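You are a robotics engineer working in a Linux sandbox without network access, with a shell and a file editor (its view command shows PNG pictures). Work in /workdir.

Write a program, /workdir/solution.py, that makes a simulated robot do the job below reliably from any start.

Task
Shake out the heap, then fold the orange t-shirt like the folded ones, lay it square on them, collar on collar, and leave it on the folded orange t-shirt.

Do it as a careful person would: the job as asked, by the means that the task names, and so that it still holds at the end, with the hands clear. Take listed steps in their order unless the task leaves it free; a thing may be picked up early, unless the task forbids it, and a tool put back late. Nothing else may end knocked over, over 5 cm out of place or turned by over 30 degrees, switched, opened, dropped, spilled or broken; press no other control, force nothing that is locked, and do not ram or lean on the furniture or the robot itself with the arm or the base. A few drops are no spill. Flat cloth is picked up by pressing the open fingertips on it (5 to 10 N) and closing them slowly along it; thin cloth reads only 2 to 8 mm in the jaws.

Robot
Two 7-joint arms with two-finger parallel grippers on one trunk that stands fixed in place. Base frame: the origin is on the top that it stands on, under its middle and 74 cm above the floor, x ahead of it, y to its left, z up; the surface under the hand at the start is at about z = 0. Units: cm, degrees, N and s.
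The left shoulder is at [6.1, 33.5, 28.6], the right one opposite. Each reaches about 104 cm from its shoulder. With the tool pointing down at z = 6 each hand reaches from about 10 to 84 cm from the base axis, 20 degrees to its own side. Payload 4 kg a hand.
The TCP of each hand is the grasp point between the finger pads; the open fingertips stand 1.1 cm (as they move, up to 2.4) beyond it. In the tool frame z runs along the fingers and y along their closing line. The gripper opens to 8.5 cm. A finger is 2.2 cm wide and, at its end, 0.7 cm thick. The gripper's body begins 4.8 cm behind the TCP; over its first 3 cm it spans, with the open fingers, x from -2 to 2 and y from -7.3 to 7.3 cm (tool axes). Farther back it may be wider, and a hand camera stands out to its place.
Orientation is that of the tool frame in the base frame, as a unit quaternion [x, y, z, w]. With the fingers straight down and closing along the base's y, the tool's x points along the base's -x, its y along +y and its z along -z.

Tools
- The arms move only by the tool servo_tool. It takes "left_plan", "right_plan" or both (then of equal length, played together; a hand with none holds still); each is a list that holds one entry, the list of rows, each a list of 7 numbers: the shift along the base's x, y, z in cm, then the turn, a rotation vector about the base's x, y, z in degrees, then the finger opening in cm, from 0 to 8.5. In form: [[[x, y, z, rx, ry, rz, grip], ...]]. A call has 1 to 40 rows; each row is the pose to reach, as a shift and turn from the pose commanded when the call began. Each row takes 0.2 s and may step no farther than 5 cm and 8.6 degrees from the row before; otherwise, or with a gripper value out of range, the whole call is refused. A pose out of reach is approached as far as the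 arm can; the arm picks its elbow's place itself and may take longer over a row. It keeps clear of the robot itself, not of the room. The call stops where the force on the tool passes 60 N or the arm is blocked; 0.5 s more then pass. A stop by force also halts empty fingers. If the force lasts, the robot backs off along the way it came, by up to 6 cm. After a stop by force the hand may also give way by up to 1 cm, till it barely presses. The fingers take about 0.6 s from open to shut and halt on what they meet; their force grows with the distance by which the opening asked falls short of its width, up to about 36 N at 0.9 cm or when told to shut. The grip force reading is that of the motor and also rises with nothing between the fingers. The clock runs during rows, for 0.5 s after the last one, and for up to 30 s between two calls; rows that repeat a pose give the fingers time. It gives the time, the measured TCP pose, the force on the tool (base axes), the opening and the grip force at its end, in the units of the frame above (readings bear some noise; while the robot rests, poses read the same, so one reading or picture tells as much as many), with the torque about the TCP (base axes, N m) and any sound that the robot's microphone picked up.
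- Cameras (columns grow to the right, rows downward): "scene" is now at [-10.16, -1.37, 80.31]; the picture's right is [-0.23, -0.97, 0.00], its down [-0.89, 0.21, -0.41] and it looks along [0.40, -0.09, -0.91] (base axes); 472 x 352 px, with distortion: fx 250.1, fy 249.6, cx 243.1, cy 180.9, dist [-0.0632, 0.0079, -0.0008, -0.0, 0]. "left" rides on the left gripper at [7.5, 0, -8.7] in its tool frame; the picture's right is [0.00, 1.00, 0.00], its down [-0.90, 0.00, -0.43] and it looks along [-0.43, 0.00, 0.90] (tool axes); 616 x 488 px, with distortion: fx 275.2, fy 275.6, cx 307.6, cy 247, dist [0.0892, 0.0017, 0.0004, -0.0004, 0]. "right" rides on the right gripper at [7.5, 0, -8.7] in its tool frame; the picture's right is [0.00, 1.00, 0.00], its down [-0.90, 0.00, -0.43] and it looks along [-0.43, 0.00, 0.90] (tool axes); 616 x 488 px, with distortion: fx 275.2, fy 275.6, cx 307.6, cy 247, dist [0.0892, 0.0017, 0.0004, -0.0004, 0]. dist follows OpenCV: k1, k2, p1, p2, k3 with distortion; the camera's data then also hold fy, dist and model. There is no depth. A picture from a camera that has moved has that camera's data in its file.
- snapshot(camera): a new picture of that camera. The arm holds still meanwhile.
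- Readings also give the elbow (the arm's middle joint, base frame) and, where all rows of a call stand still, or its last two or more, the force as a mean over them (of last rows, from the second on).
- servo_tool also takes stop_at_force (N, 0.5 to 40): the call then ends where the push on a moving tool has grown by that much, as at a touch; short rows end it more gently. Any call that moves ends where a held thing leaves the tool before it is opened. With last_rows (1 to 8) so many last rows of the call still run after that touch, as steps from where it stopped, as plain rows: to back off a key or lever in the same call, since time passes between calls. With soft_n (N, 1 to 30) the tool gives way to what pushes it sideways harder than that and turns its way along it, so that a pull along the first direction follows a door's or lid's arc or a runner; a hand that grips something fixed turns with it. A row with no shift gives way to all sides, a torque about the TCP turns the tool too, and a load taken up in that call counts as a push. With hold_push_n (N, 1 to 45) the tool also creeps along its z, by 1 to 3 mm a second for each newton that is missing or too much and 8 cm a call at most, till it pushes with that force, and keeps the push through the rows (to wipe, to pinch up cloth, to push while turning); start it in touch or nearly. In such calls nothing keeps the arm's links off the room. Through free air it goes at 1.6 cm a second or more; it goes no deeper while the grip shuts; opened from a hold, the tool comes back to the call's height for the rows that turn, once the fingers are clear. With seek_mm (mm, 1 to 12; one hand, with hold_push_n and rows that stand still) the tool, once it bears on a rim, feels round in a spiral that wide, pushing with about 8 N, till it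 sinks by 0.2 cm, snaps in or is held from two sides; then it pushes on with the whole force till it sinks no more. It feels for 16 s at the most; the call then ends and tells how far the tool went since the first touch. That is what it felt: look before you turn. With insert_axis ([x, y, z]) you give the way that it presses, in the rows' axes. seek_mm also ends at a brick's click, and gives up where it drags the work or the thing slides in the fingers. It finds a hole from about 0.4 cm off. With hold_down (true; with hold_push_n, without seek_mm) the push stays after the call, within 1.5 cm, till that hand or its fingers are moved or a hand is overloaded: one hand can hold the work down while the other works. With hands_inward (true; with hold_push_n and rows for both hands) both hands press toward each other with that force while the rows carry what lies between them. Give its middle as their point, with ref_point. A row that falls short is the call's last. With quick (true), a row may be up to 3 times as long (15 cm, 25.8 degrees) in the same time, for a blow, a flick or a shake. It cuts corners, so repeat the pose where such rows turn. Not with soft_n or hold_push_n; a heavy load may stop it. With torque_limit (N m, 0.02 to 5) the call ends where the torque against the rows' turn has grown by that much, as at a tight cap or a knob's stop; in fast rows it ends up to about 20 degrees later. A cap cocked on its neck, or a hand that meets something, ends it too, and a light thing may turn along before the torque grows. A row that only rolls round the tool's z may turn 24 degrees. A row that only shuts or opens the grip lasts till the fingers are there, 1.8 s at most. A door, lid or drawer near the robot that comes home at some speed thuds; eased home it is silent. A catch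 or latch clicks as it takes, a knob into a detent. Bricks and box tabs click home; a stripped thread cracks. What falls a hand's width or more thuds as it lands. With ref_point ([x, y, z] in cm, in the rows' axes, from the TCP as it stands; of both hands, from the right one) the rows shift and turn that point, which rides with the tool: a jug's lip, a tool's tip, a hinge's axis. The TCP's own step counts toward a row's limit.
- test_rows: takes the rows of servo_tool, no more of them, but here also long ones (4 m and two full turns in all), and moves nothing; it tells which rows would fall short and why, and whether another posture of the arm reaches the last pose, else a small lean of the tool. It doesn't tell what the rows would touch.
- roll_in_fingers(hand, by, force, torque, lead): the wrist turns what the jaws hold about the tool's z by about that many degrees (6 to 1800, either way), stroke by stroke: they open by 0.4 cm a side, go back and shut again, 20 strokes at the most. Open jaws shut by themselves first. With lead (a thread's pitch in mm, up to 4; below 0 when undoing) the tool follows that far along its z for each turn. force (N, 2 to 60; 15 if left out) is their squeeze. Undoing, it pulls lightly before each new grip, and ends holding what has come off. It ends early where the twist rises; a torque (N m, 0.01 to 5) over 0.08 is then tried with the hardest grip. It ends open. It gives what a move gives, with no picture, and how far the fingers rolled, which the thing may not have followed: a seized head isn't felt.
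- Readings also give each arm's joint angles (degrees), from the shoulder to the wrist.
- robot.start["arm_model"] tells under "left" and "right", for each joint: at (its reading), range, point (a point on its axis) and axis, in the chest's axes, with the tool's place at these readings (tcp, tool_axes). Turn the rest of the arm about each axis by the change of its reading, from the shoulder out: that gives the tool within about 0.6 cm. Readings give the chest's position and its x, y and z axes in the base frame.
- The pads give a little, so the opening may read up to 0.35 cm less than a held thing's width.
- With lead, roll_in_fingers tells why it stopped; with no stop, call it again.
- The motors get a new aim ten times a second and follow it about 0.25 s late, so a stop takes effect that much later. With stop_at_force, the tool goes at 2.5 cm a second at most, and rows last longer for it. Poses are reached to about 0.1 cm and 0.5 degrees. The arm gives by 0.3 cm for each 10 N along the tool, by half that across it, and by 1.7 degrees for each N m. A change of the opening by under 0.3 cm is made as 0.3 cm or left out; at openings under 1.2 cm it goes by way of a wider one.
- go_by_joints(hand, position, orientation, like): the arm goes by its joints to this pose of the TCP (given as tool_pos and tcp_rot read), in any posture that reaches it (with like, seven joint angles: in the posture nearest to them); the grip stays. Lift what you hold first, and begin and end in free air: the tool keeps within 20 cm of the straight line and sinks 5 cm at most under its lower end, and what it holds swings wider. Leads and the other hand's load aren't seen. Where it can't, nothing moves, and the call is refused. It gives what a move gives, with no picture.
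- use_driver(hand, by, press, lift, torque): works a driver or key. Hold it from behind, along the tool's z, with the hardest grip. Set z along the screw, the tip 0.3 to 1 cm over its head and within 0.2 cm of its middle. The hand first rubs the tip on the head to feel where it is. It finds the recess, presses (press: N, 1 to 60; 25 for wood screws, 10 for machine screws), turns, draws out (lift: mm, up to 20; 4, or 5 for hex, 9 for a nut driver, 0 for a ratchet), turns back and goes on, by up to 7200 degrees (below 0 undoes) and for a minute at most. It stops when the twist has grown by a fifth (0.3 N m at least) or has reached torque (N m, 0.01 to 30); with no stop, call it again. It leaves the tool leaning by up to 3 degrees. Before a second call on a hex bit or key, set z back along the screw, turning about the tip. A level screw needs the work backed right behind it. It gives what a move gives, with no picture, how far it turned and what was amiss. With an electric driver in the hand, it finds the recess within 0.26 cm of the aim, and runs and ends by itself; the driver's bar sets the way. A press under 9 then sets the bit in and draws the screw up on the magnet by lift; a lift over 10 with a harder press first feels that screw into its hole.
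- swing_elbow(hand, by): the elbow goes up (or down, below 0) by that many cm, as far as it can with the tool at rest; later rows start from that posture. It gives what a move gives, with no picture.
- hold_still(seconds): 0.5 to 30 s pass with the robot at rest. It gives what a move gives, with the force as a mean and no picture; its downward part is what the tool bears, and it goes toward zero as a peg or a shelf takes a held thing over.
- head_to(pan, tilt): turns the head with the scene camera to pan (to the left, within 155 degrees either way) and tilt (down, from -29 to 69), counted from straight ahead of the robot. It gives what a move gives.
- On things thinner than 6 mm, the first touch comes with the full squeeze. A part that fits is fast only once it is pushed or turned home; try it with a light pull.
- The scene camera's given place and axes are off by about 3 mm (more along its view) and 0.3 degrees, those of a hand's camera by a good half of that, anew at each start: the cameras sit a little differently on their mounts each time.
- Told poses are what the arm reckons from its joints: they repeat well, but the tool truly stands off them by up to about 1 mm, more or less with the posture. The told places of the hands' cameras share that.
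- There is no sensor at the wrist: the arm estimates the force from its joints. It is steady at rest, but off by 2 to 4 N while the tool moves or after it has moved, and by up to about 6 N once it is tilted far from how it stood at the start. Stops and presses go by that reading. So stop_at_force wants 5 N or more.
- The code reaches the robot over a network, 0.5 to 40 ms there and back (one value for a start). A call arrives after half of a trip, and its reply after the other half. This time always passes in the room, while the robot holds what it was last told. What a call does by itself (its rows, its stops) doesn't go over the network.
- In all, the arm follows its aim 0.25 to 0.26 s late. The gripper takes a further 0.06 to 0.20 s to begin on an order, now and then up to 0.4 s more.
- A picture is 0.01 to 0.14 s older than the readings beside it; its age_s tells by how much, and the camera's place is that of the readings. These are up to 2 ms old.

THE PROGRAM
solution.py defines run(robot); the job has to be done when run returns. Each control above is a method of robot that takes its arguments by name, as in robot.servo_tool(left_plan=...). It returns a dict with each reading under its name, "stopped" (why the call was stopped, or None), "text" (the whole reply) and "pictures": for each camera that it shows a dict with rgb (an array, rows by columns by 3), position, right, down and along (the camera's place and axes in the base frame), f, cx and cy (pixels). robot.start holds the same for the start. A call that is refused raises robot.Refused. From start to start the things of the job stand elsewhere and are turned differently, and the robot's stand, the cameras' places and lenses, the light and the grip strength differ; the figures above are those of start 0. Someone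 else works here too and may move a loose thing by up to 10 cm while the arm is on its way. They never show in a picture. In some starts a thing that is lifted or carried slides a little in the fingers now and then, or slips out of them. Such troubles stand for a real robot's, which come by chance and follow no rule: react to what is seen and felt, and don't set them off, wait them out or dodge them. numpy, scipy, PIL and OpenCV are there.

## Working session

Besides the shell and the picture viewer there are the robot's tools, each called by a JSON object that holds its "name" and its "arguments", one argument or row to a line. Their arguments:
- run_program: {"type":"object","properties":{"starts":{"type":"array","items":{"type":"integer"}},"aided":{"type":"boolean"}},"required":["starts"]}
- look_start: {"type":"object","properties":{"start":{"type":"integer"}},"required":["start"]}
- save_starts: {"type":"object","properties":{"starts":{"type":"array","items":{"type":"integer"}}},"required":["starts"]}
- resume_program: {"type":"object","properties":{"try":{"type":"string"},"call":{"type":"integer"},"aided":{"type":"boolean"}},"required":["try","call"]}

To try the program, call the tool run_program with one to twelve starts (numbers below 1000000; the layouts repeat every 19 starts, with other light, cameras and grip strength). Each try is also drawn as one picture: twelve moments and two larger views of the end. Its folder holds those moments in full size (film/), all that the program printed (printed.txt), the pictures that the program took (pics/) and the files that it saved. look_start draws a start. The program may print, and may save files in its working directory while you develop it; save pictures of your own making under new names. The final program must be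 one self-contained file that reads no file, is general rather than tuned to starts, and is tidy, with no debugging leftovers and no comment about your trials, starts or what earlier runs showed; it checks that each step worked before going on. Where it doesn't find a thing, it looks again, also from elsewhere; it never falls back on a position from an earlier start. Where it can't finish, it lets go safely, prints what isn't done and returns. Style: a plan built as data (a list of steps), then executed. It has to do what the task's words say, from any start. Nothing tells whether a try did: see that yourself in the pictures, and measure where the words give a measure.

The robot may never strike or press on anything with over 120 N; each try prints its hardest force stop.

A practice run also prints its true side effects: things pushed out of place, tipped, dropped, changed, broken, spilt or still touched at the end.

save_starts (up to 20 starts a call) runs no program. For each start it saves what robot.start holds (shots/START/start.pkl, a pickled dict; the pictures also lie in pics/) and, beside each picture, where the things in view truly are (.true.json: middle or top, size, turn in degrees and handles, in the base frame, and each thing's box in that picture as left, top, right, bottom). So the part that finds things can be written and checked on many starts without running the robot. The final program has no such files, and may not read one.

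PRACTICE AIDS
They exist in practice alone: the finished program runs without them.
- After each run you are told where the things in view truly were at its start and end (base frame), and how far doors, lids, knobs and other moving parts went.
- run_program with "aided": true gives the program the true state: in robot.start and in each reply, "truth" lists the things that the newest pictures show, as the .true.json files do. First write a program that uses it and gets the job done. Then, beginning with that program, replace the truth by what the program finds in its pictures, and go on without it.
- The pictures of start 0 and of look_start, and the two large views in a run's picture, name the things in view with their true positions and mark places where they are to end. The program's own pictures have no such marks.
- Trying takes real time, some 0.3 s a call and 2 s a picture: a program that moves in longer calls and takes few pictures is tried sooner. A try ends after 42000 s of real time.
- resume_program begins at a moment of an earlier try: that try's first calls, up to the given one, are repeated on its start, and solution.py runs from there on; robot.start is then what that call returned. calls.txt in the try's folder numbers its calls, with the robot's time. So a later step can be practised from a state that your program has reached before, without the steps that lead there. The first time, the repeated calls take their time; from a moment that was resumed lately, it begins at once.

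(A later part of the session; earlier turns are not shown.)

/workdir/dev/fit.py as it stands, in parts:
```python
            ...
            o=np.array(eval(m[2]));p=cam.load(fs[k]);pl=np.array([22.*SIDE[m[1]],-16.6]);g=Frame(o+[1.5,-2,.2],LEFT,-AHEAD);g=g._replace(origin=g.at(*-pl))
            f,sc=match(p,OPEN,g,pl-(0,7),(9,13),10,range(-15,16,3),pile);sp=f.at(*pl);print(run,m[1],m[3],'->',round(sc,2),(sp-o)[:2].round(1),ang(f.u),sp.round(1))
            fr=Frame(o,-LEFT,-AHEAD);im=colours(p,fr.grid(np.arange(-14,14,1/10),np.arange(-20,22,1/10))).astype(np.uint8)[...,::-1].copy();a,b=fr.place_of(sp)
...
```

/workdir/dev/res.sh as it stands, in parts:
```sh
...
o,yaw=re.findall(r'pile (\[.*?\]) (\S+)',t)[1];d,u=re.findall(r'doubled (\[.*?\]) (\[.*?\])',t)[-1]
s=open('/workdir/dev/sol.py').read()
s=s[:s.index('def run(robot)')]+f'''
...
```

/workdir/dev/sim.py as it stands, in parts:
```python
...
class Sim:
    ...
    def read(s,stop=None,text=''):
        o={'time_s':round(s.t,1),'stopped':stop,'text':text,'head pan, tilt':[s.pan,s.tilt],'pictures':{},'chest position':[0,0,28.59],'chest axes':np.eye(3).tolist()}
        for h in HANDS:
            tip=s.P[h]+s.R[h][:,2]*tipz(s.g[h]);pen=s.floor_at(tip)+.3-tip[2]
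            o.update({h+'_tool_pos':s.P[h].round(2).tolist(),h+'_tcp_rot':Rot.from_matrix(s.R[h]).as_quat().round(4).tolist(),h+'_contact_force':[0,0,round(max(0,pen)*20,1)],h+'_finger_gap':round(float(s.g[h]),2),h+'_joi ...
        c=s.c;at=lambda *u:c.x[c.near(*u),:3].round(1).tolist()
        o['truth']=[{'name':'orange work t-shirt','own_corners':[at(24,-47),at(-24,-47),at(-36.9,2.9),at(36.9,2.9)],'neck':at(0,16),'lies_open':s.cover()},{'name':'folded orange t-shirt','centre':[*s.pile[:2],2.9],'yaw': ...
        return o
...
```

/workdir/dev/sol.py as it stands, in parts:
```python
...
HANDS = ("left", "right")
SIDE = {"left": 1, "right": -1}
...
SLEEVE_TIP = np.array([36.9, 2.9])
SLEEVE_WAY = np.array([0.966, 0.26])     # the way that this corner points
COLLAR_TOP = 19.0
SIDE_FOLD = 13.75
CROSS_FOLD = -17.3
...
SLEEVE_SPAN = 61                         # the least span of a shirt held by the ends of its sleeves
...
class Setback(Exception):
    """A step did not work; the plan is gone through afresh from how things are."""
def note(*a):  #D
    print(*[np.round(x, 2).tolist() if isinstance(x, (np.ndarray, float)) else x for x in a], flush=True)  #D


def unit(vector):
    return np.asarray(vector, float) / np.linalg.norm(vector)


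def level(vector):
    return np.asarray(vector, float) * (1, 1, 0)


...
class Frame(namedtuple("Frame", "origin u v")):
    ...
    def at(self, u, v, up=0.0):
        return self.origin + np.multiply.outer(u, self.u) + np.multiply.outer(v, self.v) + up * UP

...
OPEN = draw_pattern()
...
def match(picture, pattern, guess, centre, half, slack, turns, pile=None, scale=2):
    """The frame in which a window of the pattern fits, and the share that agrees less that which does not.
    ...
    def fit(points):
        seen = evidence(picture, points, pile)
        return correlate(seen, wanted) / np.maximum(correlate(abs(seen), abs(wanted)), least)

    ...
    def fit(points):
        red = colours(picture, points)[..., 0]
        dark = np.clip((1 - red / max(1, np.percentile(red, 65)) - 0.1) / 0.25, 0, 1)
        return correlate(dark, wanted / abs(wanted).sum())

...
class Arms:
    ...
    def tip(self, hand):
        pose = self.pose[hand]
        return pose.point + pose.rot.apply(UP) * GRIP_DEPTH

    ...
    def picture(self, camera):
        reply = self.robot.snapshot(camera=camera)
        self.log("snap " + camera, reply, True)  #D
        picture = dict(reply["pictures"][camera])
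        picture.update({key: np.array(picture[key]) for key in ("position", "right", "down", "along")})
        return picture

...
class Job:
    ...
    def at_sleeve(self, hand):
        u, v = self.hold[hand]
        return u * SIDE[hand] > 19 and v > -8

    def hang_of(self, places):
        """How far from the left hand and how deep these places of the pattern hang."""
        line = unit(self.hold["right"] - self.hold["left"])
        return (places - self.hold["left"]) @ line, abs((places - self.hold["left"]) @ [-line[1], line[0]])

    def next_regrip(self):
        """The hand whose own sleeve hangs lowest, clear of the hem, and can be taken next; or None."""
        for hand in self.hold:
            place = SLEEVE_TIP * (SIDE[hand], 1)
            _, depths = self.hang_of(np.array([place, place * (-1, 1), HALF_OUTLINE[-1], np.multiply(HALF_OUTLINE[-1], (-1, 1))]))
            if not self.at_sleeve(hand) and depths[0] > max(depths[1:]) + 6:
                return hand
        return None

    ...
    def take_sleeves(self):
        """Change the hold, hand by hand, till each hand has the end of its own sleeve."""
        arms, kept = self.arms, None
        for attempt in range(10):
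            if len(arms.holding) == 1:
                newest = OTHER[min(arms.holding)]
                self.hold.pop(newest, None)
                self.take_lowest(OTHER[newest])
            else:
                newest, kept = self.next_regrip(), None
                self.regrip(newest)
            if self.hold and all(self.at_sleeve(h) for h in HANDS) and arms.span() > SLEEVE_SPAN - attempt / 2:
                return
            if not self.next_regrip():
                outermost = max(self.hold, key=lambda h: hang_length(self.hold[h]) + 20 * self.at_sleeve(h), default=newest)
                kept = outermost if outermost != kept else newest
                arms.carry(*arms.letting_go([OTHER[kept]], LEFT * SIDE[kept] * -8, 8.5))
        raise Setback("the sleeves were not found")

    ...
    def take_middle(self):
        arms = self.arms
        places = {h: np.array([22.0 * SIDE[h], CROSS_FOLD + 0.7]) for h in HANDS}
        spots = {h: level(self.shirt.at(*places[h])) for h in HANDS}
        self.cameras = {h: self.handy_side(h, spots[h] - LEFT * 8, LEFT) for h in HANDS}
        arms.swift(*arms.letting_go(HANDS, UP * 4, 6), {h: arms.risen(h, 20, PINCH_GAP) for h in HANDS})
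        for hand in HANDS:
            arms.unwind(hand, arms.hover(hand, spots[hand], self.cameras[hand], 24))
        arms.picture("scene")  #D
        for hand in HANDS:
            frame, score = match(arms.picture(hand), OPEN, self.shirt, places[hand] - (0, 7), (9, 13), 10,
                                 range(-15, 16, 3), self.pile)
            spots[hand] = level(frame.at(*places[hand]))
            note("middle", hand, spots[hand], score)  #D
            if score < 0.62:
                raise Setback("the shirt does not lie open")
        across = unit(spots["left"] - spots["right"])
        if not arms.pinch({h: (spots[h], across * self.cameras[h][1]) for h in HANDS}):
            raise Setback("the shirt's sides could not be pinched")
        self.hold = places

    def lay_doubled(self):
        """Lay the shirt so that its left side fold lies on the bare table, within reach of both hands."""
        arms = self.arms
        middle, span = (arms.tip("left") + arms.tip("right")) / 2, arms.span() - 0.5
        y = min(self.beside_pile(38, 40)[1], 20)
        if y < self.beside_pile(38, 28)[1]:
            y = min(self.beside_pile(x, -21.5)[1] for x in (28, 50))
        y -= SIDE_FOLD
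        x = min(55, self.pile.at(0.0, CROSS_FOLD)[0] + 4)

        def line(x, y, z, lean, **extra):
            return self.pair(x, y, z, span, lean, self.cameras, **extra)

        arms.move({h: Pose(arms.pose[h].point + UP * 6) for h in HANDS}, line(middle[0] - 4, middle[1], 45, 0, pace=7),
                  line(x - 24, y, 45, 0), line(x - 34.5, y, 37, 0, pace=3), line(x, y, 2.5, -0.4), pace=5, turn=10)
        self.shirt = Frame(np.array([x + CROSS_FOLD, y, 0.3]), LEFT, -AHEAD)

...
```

View /workdir/pics/a.png

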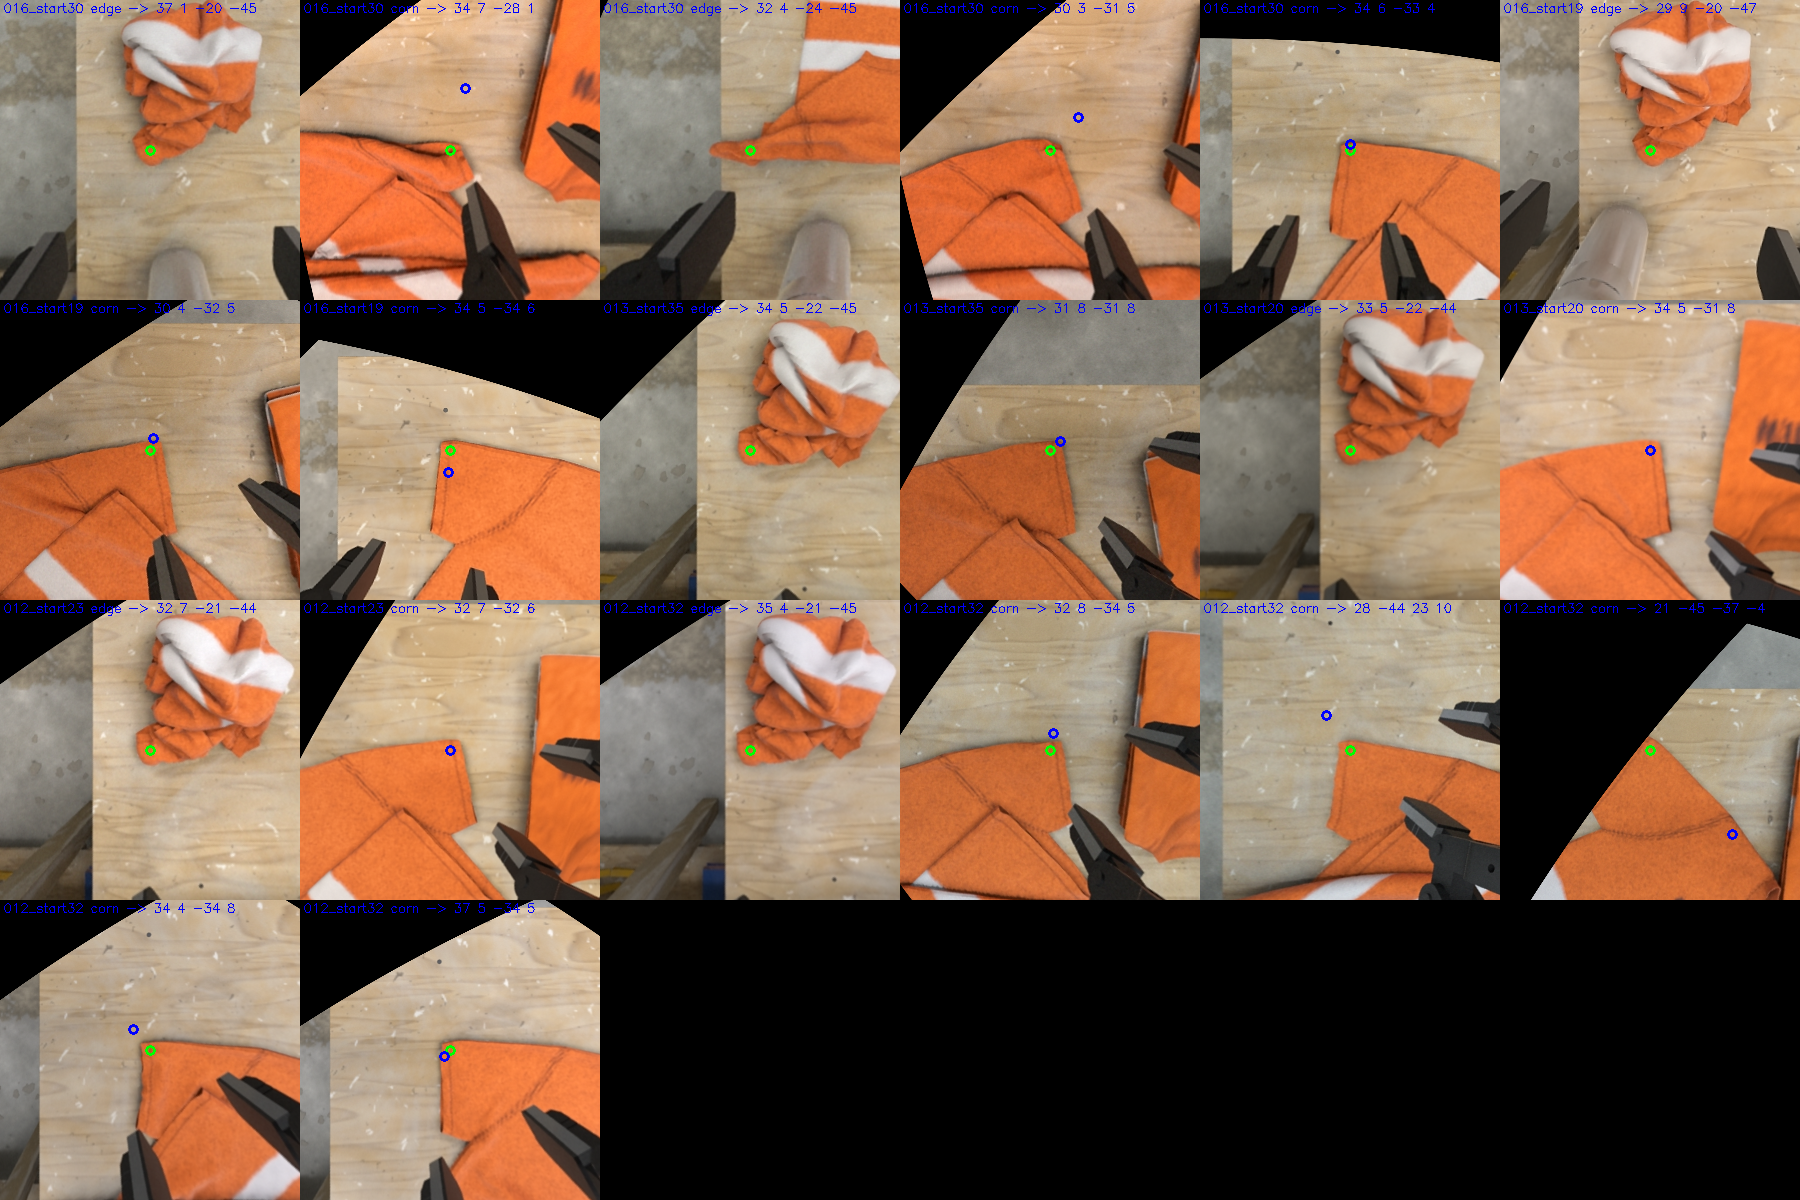

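```bash
cd /workdir; python3 - <<'P'
s=open('dev/sol.py').read()
old=s[s.index("    def hang_of(self, places):"):s.index("    def next_regrip(self):")]
new='''    def at_sleeve_tips(self, leeway):
        """Whether both sleeves are held so far out and up that the shirt hangs smooth."""
        return (bool(self.hold) and self.arms.span() > SLEEVE_SPAN - 1.5 * leeway
                and all(np.all(self.hold[h] * (SIDE[h], 1) > SLEEVE_END - leeway) for h in HANDS))

'''+old
s=s.replace(old,new)
s=s.replace("if self.hold and all(self.at_sleeve(h) for h in HANDS) and arms.span() > SLEEVE_SPAN - attempt / 2:","if self.at_sleeve_tips(leeway=attempt / 3):")
s=s.replace("SLEEVE_WAY = np.array([0.966, 0.26])     # the way that this corner points\n","SLEEVE_WAY = np.array([0.966, 0.26])     # the way that this corner points\nSLEEVE_END = np.array([29.5, 2.0])       # a good hold lies beyond this in both u and v\n")
old=s[s.index("            frame, score = match(arms.picture(hand), OPEN"):s.index("        across = unit(spots[\"left\"]")]
new='''            picture = arms.picture(hand)
            frame, _ = match(picture, OPEN, self.shirt, places[hand] - (0, 7), (9, 13), 10, range(-18, 19, 3), self.pile)
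            frame, score = match(picture, OPEN, frame, places[hand] - (SIDE[hand], 2), (5, 7), 2, range(-6, 7, 2), self.pile, 4)
            spots[hand] = level(frame.at(*places[hand]))
            note("middle", hand, spots[hand], score, _)  #D
            if score < 0.8:
                raise Setback("the shirt does not lie open")
'''
s=s.replace(old,new)
s=s.replace('''middle, span = (arms.tip("left") + arms.tip("right")) / 2, arms.span() - 0.5''','''middle, width = (arms.tip("left") + arms.tip("right")) / 2, 2 * self.hold["left"][0]
        span = np.clip(arms.span() - 0.5, 0.96 * width, 0.99 * width)''')
open('dev/sol.py','w').write(s)
s=open('dev/fit.py').read()
s=s.replace("range(-15,16,3),pile);sp","range(-18,19,3),pile);s0=sc;f,sc=match(p,OPEN,f,pl-(SIDE[m[1]],2),(5,7),2,range(-6,7,2),pile,4);sp").replace("m[3],'->',","round(s0,2),'->',")
open('dev/fit.py','w').write(s)
P
python3 dev/fit.py 016_start30 016_start19 013_start35 013_start20 012_start23 012_start32 | grep -v DOUB
```

```text
016_start30 left 0.89 -> 0.91 [-0.1  0.1] -4.0 [35.3 34.1  0.2]
016_start30 right 0.8 -> 0.77 [-1.6 -3.7] -15.0 [ 28.8 -11.8   0.2]
016_start30 left 0.9 -> 0.92 [-0.4  0.2] -3.0 [38.2 36.2  0.2]
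016_start30 right 0.88 -> 0.92 [-1.  -0.7] -15.0 [31.2 -4.9  0.2]
016_start19 left 0.9 -> 0.92 [-0.4  0.1] -1.0 [39.9 28.3  0.2]
016_start19 right 0.9 -> 0.91 [-0.2 -0.2] -5.0 [ 37.6 -15.8   0.2]
013_start35 left 0.86 -> 0.91 [-0.4 -0.2] 3.0 [37.3 68.8  0.2]
013_start35 right 0.8 -> 0.9 [-0.2 -0.3] -3.0 [38.4 26.2  0.2]
013_start20 left 0.9 -> 0.91 [-0.4  0.3] 3.0 [36.3 80.1  0.2]
013_start20 right 0.88 -> 0.9 [-0.2 -0.5] -5.0 [36.3 36.9  0.2]
012_start23 left 0.9 -> 0.9 [-0.4  0.2] 5.0 [35.6 73.3  0.2]
012_start23 right 0.9 -> 0.92 [-0.2 -0.8] -3.0 [37.  29.8  0.2]
012_start32 left 0.89 -> 0.9 [-0.4  0.3] 3.0 [34.8 61.1  0.2]
012_start32 right 0.87 -> 0.91 [-0.5 -0.5] -5.0 [35.6 17.9  0.2]
012_start32 left 0.89 -> 0.89 [-0.1  0.1] 3.0 [36.9 62.5  0.2]
012_start32 right 0.9 -> 0.92 [-0.5 -0.4] -2.0 [37.  19.2  0.2]
012_start32 left 0.89 -> 0.89 [-0.4  0.2] -3.0 [34.8 60.5  0.2]
012_start32 right 0.87 -> 0.9 [-1.7 -1.4] -6.0 [30.9 17.7  0.2]
012_start32 left 0.88 -> 0.88 [-0.6 -0.1] 2.0 [34.6 61.7  0.2]
012_start32 right 0.88 -> 0.9 [-0.2 -0.5] -5.0 [32.5 18.4  0.2]
012_start32 left 0.88 -> 0.89 [-0.7  0.2] -1.0 [36.  60.8  0.2]
012_start32 right 0.88 -> 0.91 [-0.7 -0.5] -8.0 [32.1 17.9  0.2]
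012_start32 left 0.88 -> 0.89 [-0.1  0.1] 3.0 [36.3 61.8  0.2]
012_start32 right 0.89 -> 0.91 [-0.5 -1.2] -2.0 [35.6 18.5  0.2]
```

View /workdir/pics/a.png

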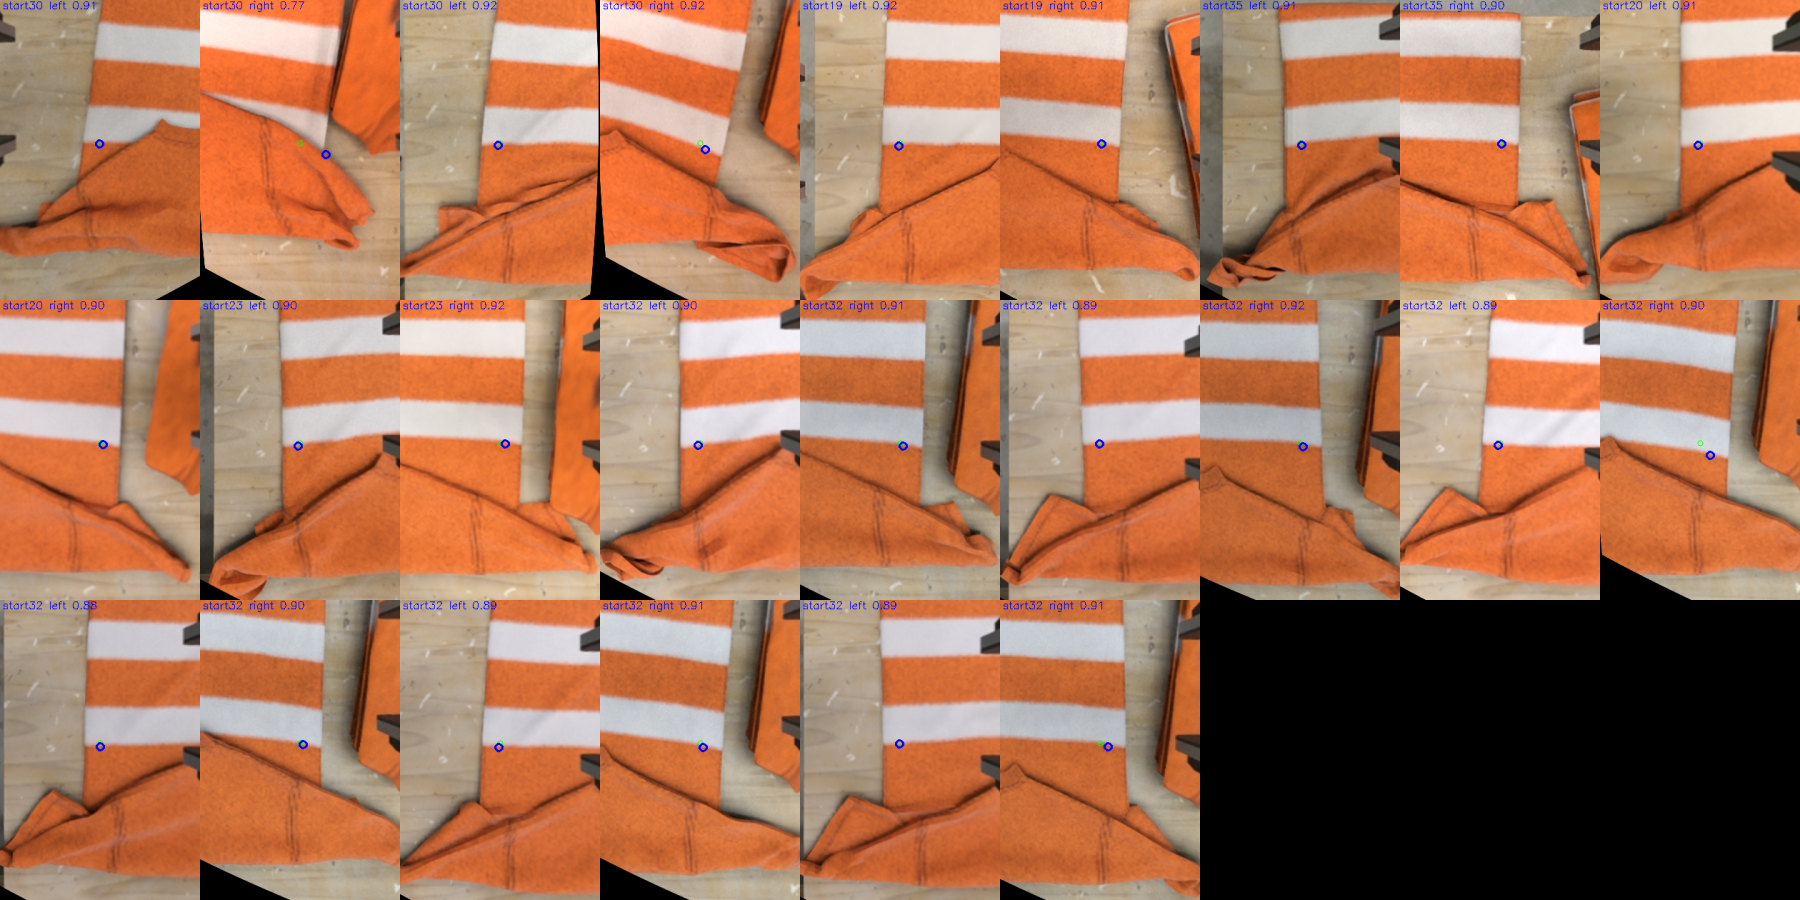

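```bash
cd /workdir; sed -i 's/            if score < 0.8:\n                raise Setback("the shirt does not lie open")/X/' dev/sol.py; python3 - <<'P'
s=open('/workdir/dev/sol.py').read()
s=s.replace('''            if score < 0.8:
                raise Setback("the shirt does not lie open")''','''            if score < 0.82:
                raise Setback("the shirt does not lie open")''');open('/workdir/dev/sol.py','w').write(s)
P
sed -n 98,156p dev/sim.py; for f in 17_3 2_7 6_2; do echo "#### $f"; grep -v 'snap\|^TEST\|^push\|^pile\|joints\|^fits' /tmp/b_c/o_$f.txt | grep -B7 'slipped out' | cut -c1-150 | tail -26; tail -12 /tmp/b_c/o_$f.txt | cut -c1-160; done
```

```text
    def grip(s,h,dt):
        c=s.c;g0=s.g[h];H=s.held[h];R=s.R[h];p=s.P[h]
        lo=0 if H is None else .25
        g=g0+np.clip(max(s.gc[h],lo)-g0,-14*dt,14*dt);s.g[h]=g
        if g>g0+1e-9 and H is not None and g>1.0:c.w[H['i']]=1;s.held[h]=H=None
        if g<g0-1e-9 and H is None and s.t>s.dropped.get(h,-9)+2 and s.gc[h]<2.6 and g0>.5:
            q=(c.x[:,:3]-p)@R;t=tipz(g0);tip=p+R[:,2]*t;low=tip[2]-abs(R[2,1])*g0/2;press=low<s.floor_at(tip)+1.0
            m=(abs(q[:,0])<1.35)&(abs(q[:,1])<g0/2+.4)&(q[:,2]>-3)&(q[:,2]<(t+1.8 if press else t))&(c.w>0)
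            if m.any():
                H=s.held[h]={'i':np.where(m)[0],'q':q[m],'g':g0,'press':press and q[m][:,2].min()>t-2.5};c.w[m]=0
                s.notes.append(f"{s.t:.1f} {h} grips {m.sum()} at "+str(sorted({tuple((np.round(u/4)*4).astype(int).tolist()) for u in c.U[m]})))
        if H is not None:
            q=H['q'].copy();k=max(g,.9)/H['g'] if H['g']>.9 else 1
            if H['press']:q[:,2]+=tipz(g)-tipz(H['g'])-np.maximum(0,H['g']/2-abs(q[:,1]))*np.sqrt(max(0,1-k*k))*.9
            q[:,1]*=k;c.tv[H['i'],:3]=(q@R.T+p-c.x[H['i'],:3])/dt
    def tick(s,dt=.01):
        c=s.c;s.t+=dt
        for h in HANDS:s.grip(h,dt)
        near=any(s.held[h] is not None or np.abs(c.x[:,:3]-s.P[h]).max(1).min()<7 for h in HANDS)
        s.asleep=0 if near or (s.asleep<30 and np.abs(c.v).max()>12) else s.asleep+1
        if s.asleep<30:
            CP=[]
            for h in HANDS:
                k=s.caps(h)
                if s.held[h] is not None or s.P[h][2]<s.floor_at(s.P[h])+3.5:k=k[4:]
                CP+=[(a,b,(r+.35,0,0)) for a,b,r in k+s.lk[h]]
            CP+=[((-1,0,0),(-14,0,80),(3,0,0))]
            c.CP=p4(np.array(CP).reshape(-1,3));c.step(dt);s.active+=dt
        if s.out and s.t>=s.tf and s.asleep<30:s.tf=s.t+s.every;s.film.append(s.view())
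    every=1.0
    def play(s,traj,grips,dur):
        """traj[h]: joints at row ends"""
        s.lk={h:s.links(h) for h in HANDS};T=np.r_[0,np.cumsum(dur)];F={};t=np.arange(0,T[-1]+.5,.01);stop=None
        for h in traj:
            k=[s.arm[h].fk(q)[:2] for q in traj[h]];ts=np.clip(t[:,None]-np.linspace(.15,.35,5),0,T[-1])
            P=np.array([a for a,_ in k]);Q=Rot.from_matrix([b for _,b in k]);tt=ts.mean(1).clip(0,T[-1])
            F[h]=(np.stack([np.interp(ts,T,P[:,j]).mean(1) for j in range(3)],1),Slerp(T,Q)(tt).as_matrix(),np.stack([np.interp(tt,T,np.array(traj[h])[:,j]) for j in range(7)],1))
        for i,ti in enumerate(t):
            for h in traj:
                s.P[h],s.R[h],s.q[h]=F[h][0][i].copy(),F[h][1][i],F[h][2][i]
                tip=s.P[h]+s.R[h][:,2]*tipz(s.g[h]);pen=s.floor_at(tip)-tip[2]+abs(s.R[h][2,1])*s.g[h]/2
                if pen>1.2 and not any('deep' in n for n in s.notes[-2:]):s.notes.append(f'{s.t:.1f} {h} too deep {pen:.1f}')
                if grips and ti>.12:s.gc[h]=grips[h][min(len(dur)-1,np.searchsorted(T,ti-.12)-1)]
            if i%10==0:s.lk={h:s.links(h) for h in HANDS};s.clash()
            s.tick()
            if all(s.held[h] is not None for h in HANDS) and i%5==0:
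                a,b=(s.held[h]['i'] for h in HANDS);c=s.c
                e=(np.linalg.norm(c.x[a,None,:3]-c.x[None,b,:3],axis=2)-np.linalg.norm(c.U[a,None]-c.U[None,b],axis=2)).max()
                key=(id(a),id(b));s.e0.setdefault(key,(e,a,b))
                if e>max(3.5,s.e0[key][0]+2.5):h=HANDS[s.rs.randint(2)];s.drop(h);stop=f'stopped in row 1 ({h} hand): the held thing left the tool';s.notes.append(f'{s.t:.1f} torn out of {h}')
            if s.slip and s.t>s.slip[0]:
                hs=[h for h in HANDS if s.held[h] is not None and s.P[h][2]>12]
                if hs:s.slip.pop(0);s.drop(hs[0]);stop=f'stopped in row 1 ({hs[0]} hand): the held thing left the tool';s.notes.append(f'{s.t:.1f} slipped')
            if stop:
                for _ in range(50):s.tick()
                break
        return stop
    slip=None
    def drop(s,h):s.dropped[h]=s.t;s.c.w[s.held[h]['i']]=1;s.held[h]=None
#### 17_3
[223s sim 179.7] 3 rows  
   l [49.5, 26.1, 73.2] F[0, 0, 0] gap 0.25 q[-38, -3, -33, 48, -18, 85, 5] 
   r [49.5, -18.1, 73.2] F[0, 0, 0] gap 0.25 q[48, -2, 25, 47, 6, 83, 0]
sag 6.37 43.27
[224s sim 180.9] 3 rows stopped in row 1 (left hand): the held thing left the tool 
   l [49.5, 27.2, 73.2] F[0, 0, 0] gap 0.0 q[-39, -3, -31, 48, -20, 86, 5] 
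   r [49.5, -19.1, 73.2] F[0, 0, 0] gap 0.25 q[47, -2, 26, 48, 5, 83, 0]
could not take it by both sleeves: the shirt slipped out of the fingers
--
   l [49.4, 41.9, 73.2] F[0, 0, 0] gap 0.25 q[-13, 2, 28, 46, -43, 94, -1] 
   r [49.5, -34.0, 73.2] F[0, 0, 0] gap 0.25 q[14, -2, 32, 48, -25, 89, 0]
sag 7.17 75.0
hold {'left': array([32.5,  2. ]), 'right': array([-28.5, -44. ])} 0.81
[291s sim 225.5] 19 rows stopped in row 1 (right hand): the held thing left the tool 
   l [60.4, 44.2, 64.2] F[0, 0, 0] gap 0.25 q[-11, 9, 26, 56, -42, 78, 12] 
   r [60.5, -31.7, 64.2] F[0, 0, 0] gap 0.0 q[16, 4, 30, 62, -26, 69, 10]
could not take it by both sleeves: the shirt slipped out of the fingers
--
   l [49.5, 40.2, 73.2] F[0, 0, 0] gap 0.25 q[-21, 2, 16, 45, -39, 94, -1] 
   r [49.5, -32.3, 73.3] F[0, 0, 0] gap 0.25 q[-15, -2, 2, 48, -25, 88, 2]
sag 5.03 71.61
hold {'left': array([37.  ,  4.25]), 'right': array([-22.5, -42.5])} 0.84
[369s sim 279.7] 18 rows stopped in row 1 (left hand): the held thing left the tool 
   l [19.8, 44.5, 18.4] F[0, 0, 0] gap 0.0 q[-36, 3, 28, 134, -16, 59, 11] 
   r [20.4, -28.3, 18.3] F[0, 0, 0] gap 0.25 q[-15, 3, -5, 136, -15, 61, 8]
could not take it by both sleeves: the shirt slipped out of the fingers
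146.5 left grips 1 at [(-36, 4)]
159.5 right grips 1 at [(20, -44)]
173.7 left grips 7 at [(32, -4), (32, 0), (36, 0)]
180.4 torn out of left
194.8 left grips 8 at [(-36, 0), (-36, 4), (-32, 4), (-32, 8)]
207.3 right grips 1 at [(24, -44)]
219.1 left grips 2 at [(-32, -4), (-32, 0)]
225.0 torn out of right
238.1 right grips 8 at [(12, -44), (20, -32), (32, 4), (36, 0), (36, 4)]
256.9 left grips 6 at [(-36, 0), (-36, 4), (-32, 4)]
270.2 right grips 8 at [(12, -48), (16, -44), (20, -44), (20, -40)]
279.2 torn out of left
#### 2_7
[231s sim 195.0] 3 rows  
   l [49.5, 25.2, 73.2] F[0, 0, 0] gap 0.25 q[32, -4, 24, 49, -6, 83, 0] 
   r [49.5, -17.2, 73.2] F[0, 0, 0] gap 0.25 q[1, 0, -22, 46, 6, 83, 0]
sag 4.18 41.43
[232s sim 195.9] 3 rows stopped in row 1 (left hand): the held thing left the tool 
   l [49.5, 25.4, 73.2] F[0, 0, 0] gap 0.0 q[31, -4, 24, 49, -6, 84, 0] 
   r [49.5, -17.4, 73.2] F[0, 0, 0] gap 0.25 q[1, 0, -22, 46, 5, 83, 0]
could not take it by both sleeves: the shirt slipped out of the fingers
--
[297s sim 235.9] 3 rows  
   l [49.5, 25.3, 73.2] F[0, 0, 0] gap 0.25 q[40, -5, 30, 50, -4, 83, -1] 
   r [49.5, -17.3, 73.2] F[0, 0, 0] gap 0.25 q[18, 0, -5, 46, 6, 83, 0]
sag 4.18 41.67
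[298s sim 236.8] 3 rows stopped in row 1 (right hand): the held thing left the tool 
   l [49.5, 25.4, 73.2] F[0, 0, 0] gap 0.25 q[40, -5, 31, 50, -4, 83, -1] 
   r [49.5, -17.4, 73.2] F[0, 0, 0] gap 0.0 q[18, 0, -5, 46, 5, 83, 0]
could not take it by both sleeves: the shirt slipped out of the fingers
--
   l [49.5, 40.6, 73.2] F[0, 0, 0] gap 0.25 q[-5, 1, 33, 46, -41, 94, -1] 
   r [49.5, -32.6, 73.3] F[0, 0, 0] gap 0.25 q[-2, -2, 14, 48, -24, 88, 1]
sag 4.47 72.28
hold {'left': array([31.75, -0.25]), 'right': array([-27.75, -44.  ])} 0.9
[332s sim 260.0] 22 rows stopped in row 1 (right hand): the held thing left the tool 
   l [43.5, 80.7, 38.0] F[0, 0, 0] gap 0.25 q[-32, 27, 50, 74, -48, 72, 27] 
   r [43.5, 8.1, 38.0] F[0, 0, 0] gap 0.0 q[37, 12, -21, 90, 23, 48, -15]
could not take it by both sleeves: the shirt slipped out of the fingers
101.3 left grips 13 at [(28, -4), (32, -4), (32, 0), (32, 4), (36, 0), (36, 4)]
131.7 left grips 6 at [(20, -16), (24, -16), (24, 12)]
131.7 right grips 4 at [(-24, -16), (-20, -16)]
165.2 right grips 5 at [(20, -44)]
174.0 left grips 7 at [(-32, 0), (-32, 4), (-24, 8), (-24, 12)]
189.5 left grips 8 at [(28, -4), (32, -4), (36, 0)]
195.4 torn out of left
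214.7 left grips 11 at [(-36, 0), (-36, 4), (-32, 4), (-32, 8), (-28, 8)]
229.3 left grips 5 at [(28, -4), (32, -4)]
236.3 torn out of right
249.8 right grips 2 at [(-24, -44)]
259.5 torn out of right
#### 6_2
hold {'left': array([ 17.5, -14.5]), 'right': array([-24.25, -16.75])} 0.46
[47s sim 42.4] 5 rows  
   l [49.5, 29.5, 73.2] F[0, 0, 0] gap 8.5 q[9, -3, 16, 49, -17, 86, 16] 
   r [49.5, -13.5, 73.2] F[0, 0, 0] gap 0.25 q[25, 1, -7, 46, 13, 82, -1]
[51s sim 45.5] 13 rows stopped in row 1 (right hand): the held thing left the tool 
   l [58.1, 32.8, 31.1] F[0, 0, 0] gap 8.5 q[-21, 48, 20, 78, -72, 110, -33] 
   r [42.6, 11.7, 93.1] F[0, 0, 0] gap 0.0 q[36, 4, -18, 47, 6, 34, -4]
could not take it by both sleeves: the shirt slipped out of the fingers
--
[195s sim 124.2] 14 rows  
   l [49.5, 39.9, 73.2] F[0, 0, 0] gap 0.25 q[2, 1, 39, 46, -40, 94, 0] 
   r [49.5, -31.9, 73.3] F[0, 0, 0] gap 0.25 q[-7, -2, 8, 48, -24, 88, 2]
sag 9.01 70.99
[196s sim 125.4] 3 rows stopped in row 1 (left hand): the held thing left the tool 
   l [49.5, 41.3, 73.2] F[0, 0, 0] gap 0.0 q[0, 2, 41, 46, -43, 95, 0] 
   r [49.5, -33.4, 73.3] F[0, 0, 0] gap 0.25 q[-9, -2, 10, 48, -27, 89, 1]
could not take it by both sleeves: the shirt slipped out of the fingers
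--
   l [49.5, 39.9, 73.2] F[0, 0, 0] gap 0.25 q[-30, 2, 5, 45, -38, 93, -1] 
   r [49.5, -31.9, 73.2] F[0, 0, 0] gap 0.25 q[-11, -2, 4, 48, -24, 88, 2]
sag 4.52 70.89
hold {'left': array([31.25,  9.5 ]), 'right': array([-17.25, -47.  ])} 0.91
[218s sim 150.5] 20 rows stopped in row 1 (left hand): the held thing left the tool 
   l [63.3, 54.3, 57.4] F[0, 0, 0] gap 0.0 q[-32, 16, 6, 58, -36, 70, 14] 
   r [63.4, -17.3, 57.4] F[0, 0, 0] gap 0.25 q[5, 9, -10, 66, -2, 58, 2]
could not take it by both sleeves: the shirt slipped out of the fingers
80.2 right short (14, 1.1, [58, 44, -175, 45, -175, 82, -4])
84.4 right short (5, 3.2, [60, 43, -175, 21, -175, 117, -3])
89.2 left grips 4 at [(-36, 4), (-32, 4)]
90.1 right short (11, 3.7, [37, 23, -172, 3, -175, 117, 0])
93.5 right short (2, 3.9, [27, 21, -175, 2, -175, 117, -1])
94.6 right short (5, 2.6, [19, 19, -175, 2, -175, 117, 6])
96.1 right short (12, 25.7, [30, 59, -175, 2, -175, 117, -112])
100.8 right hits table -0.3
120.0 right grips 10 at [(16, -48), (16, -44), (20, -48), (20, -44), (24, -44)]
124.9 torn out of left
144.3 left grips 9 at [(-36, 0), (-36, 4), (-32, 4), (-32, 8)]
150.0 slipped
```

```bash
cd /workdir; for f in 6_2 14_6 5_1 9_2; do echo "#### $f"; grep -v 'snap\|^push\|^pile\|^fits' /tmp/b_c/o_$f.txt | grep -m1 -B34 'did not get' | cut -c1-130 ; done
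```

```text
#### 6_2
TEST would fall short {'right': [(4, 1.9, [59, 46, -175, 37, -175, 117, -2]), (5, 3.2, [60, 43, -175, 21, -175, 117, -3])]}
[146s sim 85.9] 5 rows  
   l [59.0, 33.2, 26.0] F[0, 0, 0] gap 8.5 q[-28, 55, 7, 79, -70, 104, -39] 
   r [42.2, 15.9, 65.1] F[0, 0, 0] gap 0.25 q[60, 43, -175, 21, -175, 117, -2]
tip [42.69, 17.7, 20.2]
[150s sim 87.7] 2 rows  
   l [42.3, 31.9, 26.2] F[0, 0, 0] gap 8.5 q[-34, 46, 9, 104, -54, 105, -20] 
   r [42.2, 15.9, 65.1] F[0, 0, 0] gap 0.25 q[60, 43, -175, 21, -175, 117, -2]
tip [40.8, 14.31, 20.2]
tip [41.27, 15.02, 19.88]
[154s sim 90.1] 9 rows  
   l [41.2, 14.7, 21.3] F[0, 0, 0] gap 0.25 q[-23, 60, -4, 118, -69, 93, -3] 
   r [42.2, 15.9, 65.1] F[0, 0, 0] gap 0.25 q[60, 43, -175, 21, -175, 117, -2]
TEST would fall short {'right': [(1, 0.7, [58, 41, -174, 18, -175, 117, -3]), (2, 1.3, [57, 38, -173, 15, -175, 117, -3]), (3, 1.8
[160s sim 93.4] 14 rows  
   l [49.5, 24.6, 73.2] F[0, 0, 0] gap 0.25 q[-6, -3, -9, 48, -11, 84, 3] 
   r [50.4, -16.2, 75.6] F[0, 0, 0] gap 0.25 q[30, 22, -174, 4, -175, 117, 2]
sag 13.87 40.03
/workdir/dev/fake.py:18: RuntimeWarning: divide by zero encountered in scalar divide
  d*=min(1,10/np.abs(d).max())
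TEST would fall short {'right': [(1, 2.0, [28, 21, -175, 3, -175, 117, 0]), (2, 3.9, [27, 21, -175, 2, -175, 117, -1]), (3, 3.9, [
[163s sim 94.6] 3 rows  
   l [49.5, 27.1, 73.2] F[0, 0, 0] gap 0.25 q[-9, -3, -5, 48, -16, 85, 3] 
   r [50.3, -18.5, 75.8] F[0, 0, 0] gap 0.25 q[27, 21, -175, 2, -175, 117, 0]
sag 13.79 44.92
hold {'left': array([-13., -25.]), 'right': array([21.5 , 10.25])} 0.28
TEST would fall short {'right': [(4, 1.4, [23, 20, -175, 2, -175, 117, 2]), (5, 2.6, [19, 19, -175, 2, -175, 117, 6])]}
[166s sim 96.1] 5 rows  
   l [49.5, 27.1, 73.2] F[0, 0, 0] gap 0.25 q[-9, -3, -5, 48, -16, 85, 3] 
   r [51.0, -25.4, 76.8] F[0, 0, 0] gap 8.5 q[19, 20, -175, 2, -175, 117, 6]
TEST would fall short {'right': [(1, 3.1, [20, 23, -175, 2, -175, 117, -5]), (2, 6.0, [21, 26, -175, 2, -175, 117, -15]), (3, 8.7,
[172s sim 101.1] 13 rows  
   l [42.0, 8.0, 95.0] F[0, 0, 0] gap 0.25 q[0, -9, -19, 45, -21, 55, 10] 
   r [52.0, -2.7, 28.9] F[0, 0, 0] gap 8.5 q[36, 126, -175, 144, -175, 117, -172]
could not take it by both sleeves: a hand did not get to its place
#### 14_6
TEST would fall short {'right': [(11, 1.4, [67, 79, -175, 107, -118, 117, 80]), (12, 2.6, [66, 73, -175, 96, -115, 117, 68]), (13,
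[52s sim 41.6] 16 rows  
   l [49.5, 16.6, 73.2] F[0, 0, 0] gap 0.25 q[15, 0, -10, 46, 7, 83, 0] 
   r [50.4, -7.9, 75.4] F[0, 0, 0] gap 0.25 q[44, 29, -175, 13, -162, 117, 7]
sag -0.76 23.77
hold {'left': array([-10. , -29.5]), 'right': array([-24. , -45.5])} 0.21
[55s sim 43.1] 5 rows  
   l [49.5, 24.6, 73.2] F[0, 0, 0] gap 8.5 q[5, -3, 1, 49, -9, 84, 15] 
   r [50.4, -7.9, 75.4] F[0, 0, 0] gap 0.25 q[44, 29, -175, 13, -162, 117, 7]
TEST would fall short {'right': [(11, 0.6, [49, 34, -175, 40, -175, 104, -1]), (12, 0.7, [50, 35, -175, 42, -175, 101, -1]), (13, 
[60s sim 46.4] 14 rows  
   l [59.0, 22.2, 27.0] F[0, 0, 0] gap 8.5 q[-19, 54, 3, 80, -71, 100, -42] 
   r [41.6, 3.6, 95.0] F[0, 0, 0] gap 0.25 q[52, 36, -175, 45, -175, 96, -2]
tip [43.17, 5.74, 30.0]
[62s sim 48.2] 2 rows  
   l [59.0, 22.2, 26.0] F[0, 0, 0] gap 8.5 q[-19, 55, 2, 80, -70, 99, -41] 
   r [41.5, 3.6, 85.1] F[0, 0, 0] gap 0.25 q[52, 37, -175, 45, -175, 113, -2]
tip [42.21, 4.63, 20.9]
[65s sim 50.1] 2 rows  
   l [42.1, 19.9, 26.9] F[0, 0, 0] gap 8.5 q[-23, 41, 4, 116, -64, 94, -20] 
   r [41.5, 3.6, 85.1] F[0, 0, 0] gap 0.25 q[52, 37, -175, 45, -175, 113, -2]
tip [40.54, 2.75, 20.9]
tip [39.8, 1.6, 20.82]
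[68s sim 52.7] 10 rows  
   l [39.8, 1.3, 22.3] F[0, 0, 0] gap 0.25 q[-8, 62, -13, 124, -88, 86, 5] 
   r [41.5, 3.6, 85.1] F[0, 0, 0] gap 0.25 q[52, 37, -175, 45, -175, 113, -2]
TEST would fall short {'right': [(2, 1.2, [47, 35, -175, 41, -175, 117, -4]), (3, 2.3, [45, 32, -175, 35, -175, 117, -5]), (4, 3.0
[72s sim 55.8] 13 rows  
   l [49.5, 34.6, 73.2] F[0, 0, 0] gap 0.25 q[-19, -1, 4, 47, -29, 90, 1] 
   r [50.8, -25.0, 76.8] F[0, 0, 0] gap 0.25 q[19, 19, -175, 2, -175, 117, -8]
TEST would fall short {'right': [(1, 5.7, [19, 20, -175, 2, -175, 117, -8])]}
[73s sim 56.5] 1 rows  
   l [49.5, 34.6, 73.2] F[0, 0, 0] gap 0.25 q[-19, -1, 4, 47, -29, 90, 1] 
   r [50.9, -25.0, 76.7] F[0, 0, 0] gap 0.25 q[19, 20, -175, 2, -175, 117, -8]
could not take it by both sleeves: a hand did not get to its place
#### 5_1
[66s sim 56.3] 18 rows  
   l [18.2, 41.8, 9.7] F[0, 0, 0] gap 0.25 q[-40, 26, 20, 136, -20, 50, 21] 
   r [18.7, -34.5, 9.6] F[0, 0, 0] gap 0.25 q[-1, 39, 47, 136, -32, 63, 40]
[71s sim 59.5] 12 rows  
   l [18.2, 41.8, 9.7] F[0, 0, 0] gap 0.25 q[-40, 26, 20, 136, -20, 50, 21] 
   r [47.0, 15.7, 26.0] F[0, 0, 0] gap 4.5 q[60, 46, 27, 47, -20, 86, 10]
corner [48.0, 11.98, 0.0] expected [47.0, 15.73, 0.0] [0.91, 0.42, 0.0]
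[74s sim 61.6] 8 rows  
   l [18.2, 41.8, 9.7] F[0, 0, 0] gap 0.25 q[-40, 26, 20, 136, -20, 50, 21] 
   r [48.0, 12.0, 2.0] F[0, 0, np.float64(7.1)] gap 4.5 q[52, 58, 11, 67, -11, 56, 75]
[76s sim 62.7] 3 rows  
   l [18.2, 41.8, 9.7] F[0, 0, 0] gap 0.25 q[-40, 26, 20, 136, -20, 50, 21] 
   r [48.0, 12.0, 2.4] F[0, 0, np.float64(4.9)] gap 0.25 q[52, 58, 11, 67, -11, 56, 75]
[80s sim 66.6] 17 rows  
   l [49.5, 25.6, 73.2] F[0, 0, 0] gap 0.25 q[-7, -3, -7, 49, -13, 84, 3] 
   r [49.5, -17.6, 73.2] F[0, 0, 0] gap 0.25 q[49, -2, 24, 47, 7, 83, 0]
sag 11.27 42.35
[81s sim 67.8] 3 rows  
   l [49.5, 26.4, 73.2] F[0, 0, 0] gap 0.25 q[-8, -3, -6, 49, -14, 84, 3] 
   r [49.5, -18.4, 73.2] F[0, 0, 0] gap 0.25 q[48, -2, 25, 48, 6, 83, 0]
sag 9.6 43.84
hold {'left': array([-22.5, -44. ]), 'right': array([-34. ,   6.5])} 0.81
[89s sim 75.8] 36 rows  
   l [19.0, 26.1, 9.6] F[0, 0, 0] gap 0.25 q[137, -42, 127, 136, 17, 48, -30] 
   r [18.8, -18.4, 9.8] F[0, 0, 0] gap 0.25 q[46, 24, 25, 136, -29, 47, 29]
TEST would fall short {'left': [(10, 4.5, [175, -52, 94, 79, 53, 86, -37])]}
[94s sim 78.4] 10 rows  
   l [48.6, 0.4, 26.8] F[0, 0, 0] gap 4.5 q[175, -52, 94, 79, 53, 86, -37] 
   r [18.8, -18.4, 9.8] F[0, 0, 0] gap 0.25 q[46, 24, 25, 136, -29, 47, 29]
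corner [43.25, -8.44, 0.0] expected [47.0, -1.94, 0.0] [1.0, -0.03, 0.0]
TEST would fall short {'left': [(1, 2.3, [175, -62, 85, 85, 65, 88, -34]), (2, 5.9, [175, -57, 98, 88, 59, 73, -21]), (3, 9.0, [17
[97s sim 80.4] 7 rows  
   l [44.6, -3.1, 2.3] F[0, 0, 0] gap 4.5 q[175, -83, 93, 100, 84, 72, -5] 
   r [18.8, -18.4, 9.8] F[0, 0, 0] gap 0.25 q[46, 24, 25, 136, -29, 47, 29]
could not take it by both sleeves: a hand did not get to its place
#### 9_2
[289s sim 214.2] 16 rows  
   l [49.4, 21.8, 73.2] F[0, 0, 0] gap 0.25 q[78, 22, 136, 50, -67, 103, 28] 
   r [49.5, -13.8, 73.2] F[0, 0, 0] gap 0.25 q[19, 1, -13, 45, 12, 82, -1]
sag 8.89 34.65
[290s sim 215.4] 3 rows  
   l [49.4, 24.8, 73.2] F[0, 0, 0] gap 0.25 q[76, 20, 134, 50, -66, 103, 26] 
   r [49.5, -16.8, 73.2] F[0, 0, 0] gap 0.25 q[15, 0, -9, 46, 6, 83, 0]
sag 4.99 40.73
[292s sim 216.5] 3 rows  
   l [49.4, 25.6, 73.2] F[0, 0, 0] gap 0.25 q[76, 19, 134, 50, -65, 103, 25] 
   r [49.5, -17.6, 73.2] F[0, 0, 0] gap 0.25 q[14, 0, -8, 46, 5, 83, 0]
sag 4.21 42.21
hold {'left': array([28.,  2.]), 'right': array([ 22.5, -45.5])} 0.75
/tmp/b_c/sol.py:357: RuntimeWarning: invalid value encountered in arccos
  return np.degrees(np.arccos((line * np.cos(angle) + unit(line * line[2] - UP) * np.sin(angle)) @ fingers))
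[303s sim 223.7] 27 rows  
   l [17.9, 75.2, 10.0] F[0, 0, 0] gap 0.25 q[-28, 48, 72, 113, -59, 56, 55] 
   r [18.0, 32.6, 9.9] F[0, 0, 0] gap 0.25 q[63, 51, -29, 77, 29, 39, -20]
[306s sim 225.8] 8 rows  
   l [17.9, 75.2, 10.0] F[0, 0, 0] gap 0.25 q[-28, 48, 72, 113, -59, 56, 55] 
   r [37.7, 46.3, 26.0] F[0, 0, 0] gap 4.5 q[59, 54, -26, 49, 32, 37, -16]
corner [54.25, 69.17, 0.0] expected [47.0, 69.67, 0.0] [0.99, 0.11, 0.0]
TEST would fall short {'right': [(2, 3.1, [66, 82, -15, 2, 14, 47, 2]), (3, 8.1, [67, 87, 99, 2, -100, 38, 3]), (4, 14.1, [67, 92,
[314s sim 229.9] 7 rows  
   l [17.9, 75.2, 10.0] F[0, 0, 0] gap 0.25 q[-28, 48, 72, 113, -59, 56, 55] 
   r [48.4, 56.9, 3.6] F[0, 0, 0] gap 4.5 q[67, 97, 138, 2, -138, 26, 1]
TEST would fall short {'right': [(1, 14.2, [67, 92, 138, 2, -138, 30, 1]), (2, 14.6, [67, 96, 138, 2, -138, 27, 1]), (3, 14.7, [67
[316s sim 231.2] 4 rows  
   l [17.9, 75.2, 10.0] F[0, 0, 0] gap 0.25 q[-28, 48, 72, 113, -59, 56, 55] 
   r [48.4, 56.9, 3.6] F[0, 0, 0] gap 4.5 q[67, 97, 138, 2, -138, 26, 1]
TEST would fall short {'right': [(1, 14.8, [67, 97, 138, 2, -138, 26, 1])]}
[317s sim 231.9] 1 rows  
   l [17.9, 75.2, 10.0] F[0, 0, 0] gap 0.25 q[-28, 48, 72, 113, -59, 56, 55] 
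   r [48.4, 56.9, 3.6] F[0, 0, 0] gap 4.5 q[67, 97, 138, 2, -138, 26, 1]
could not take it by both sleeves: a hand did not get to its place
```

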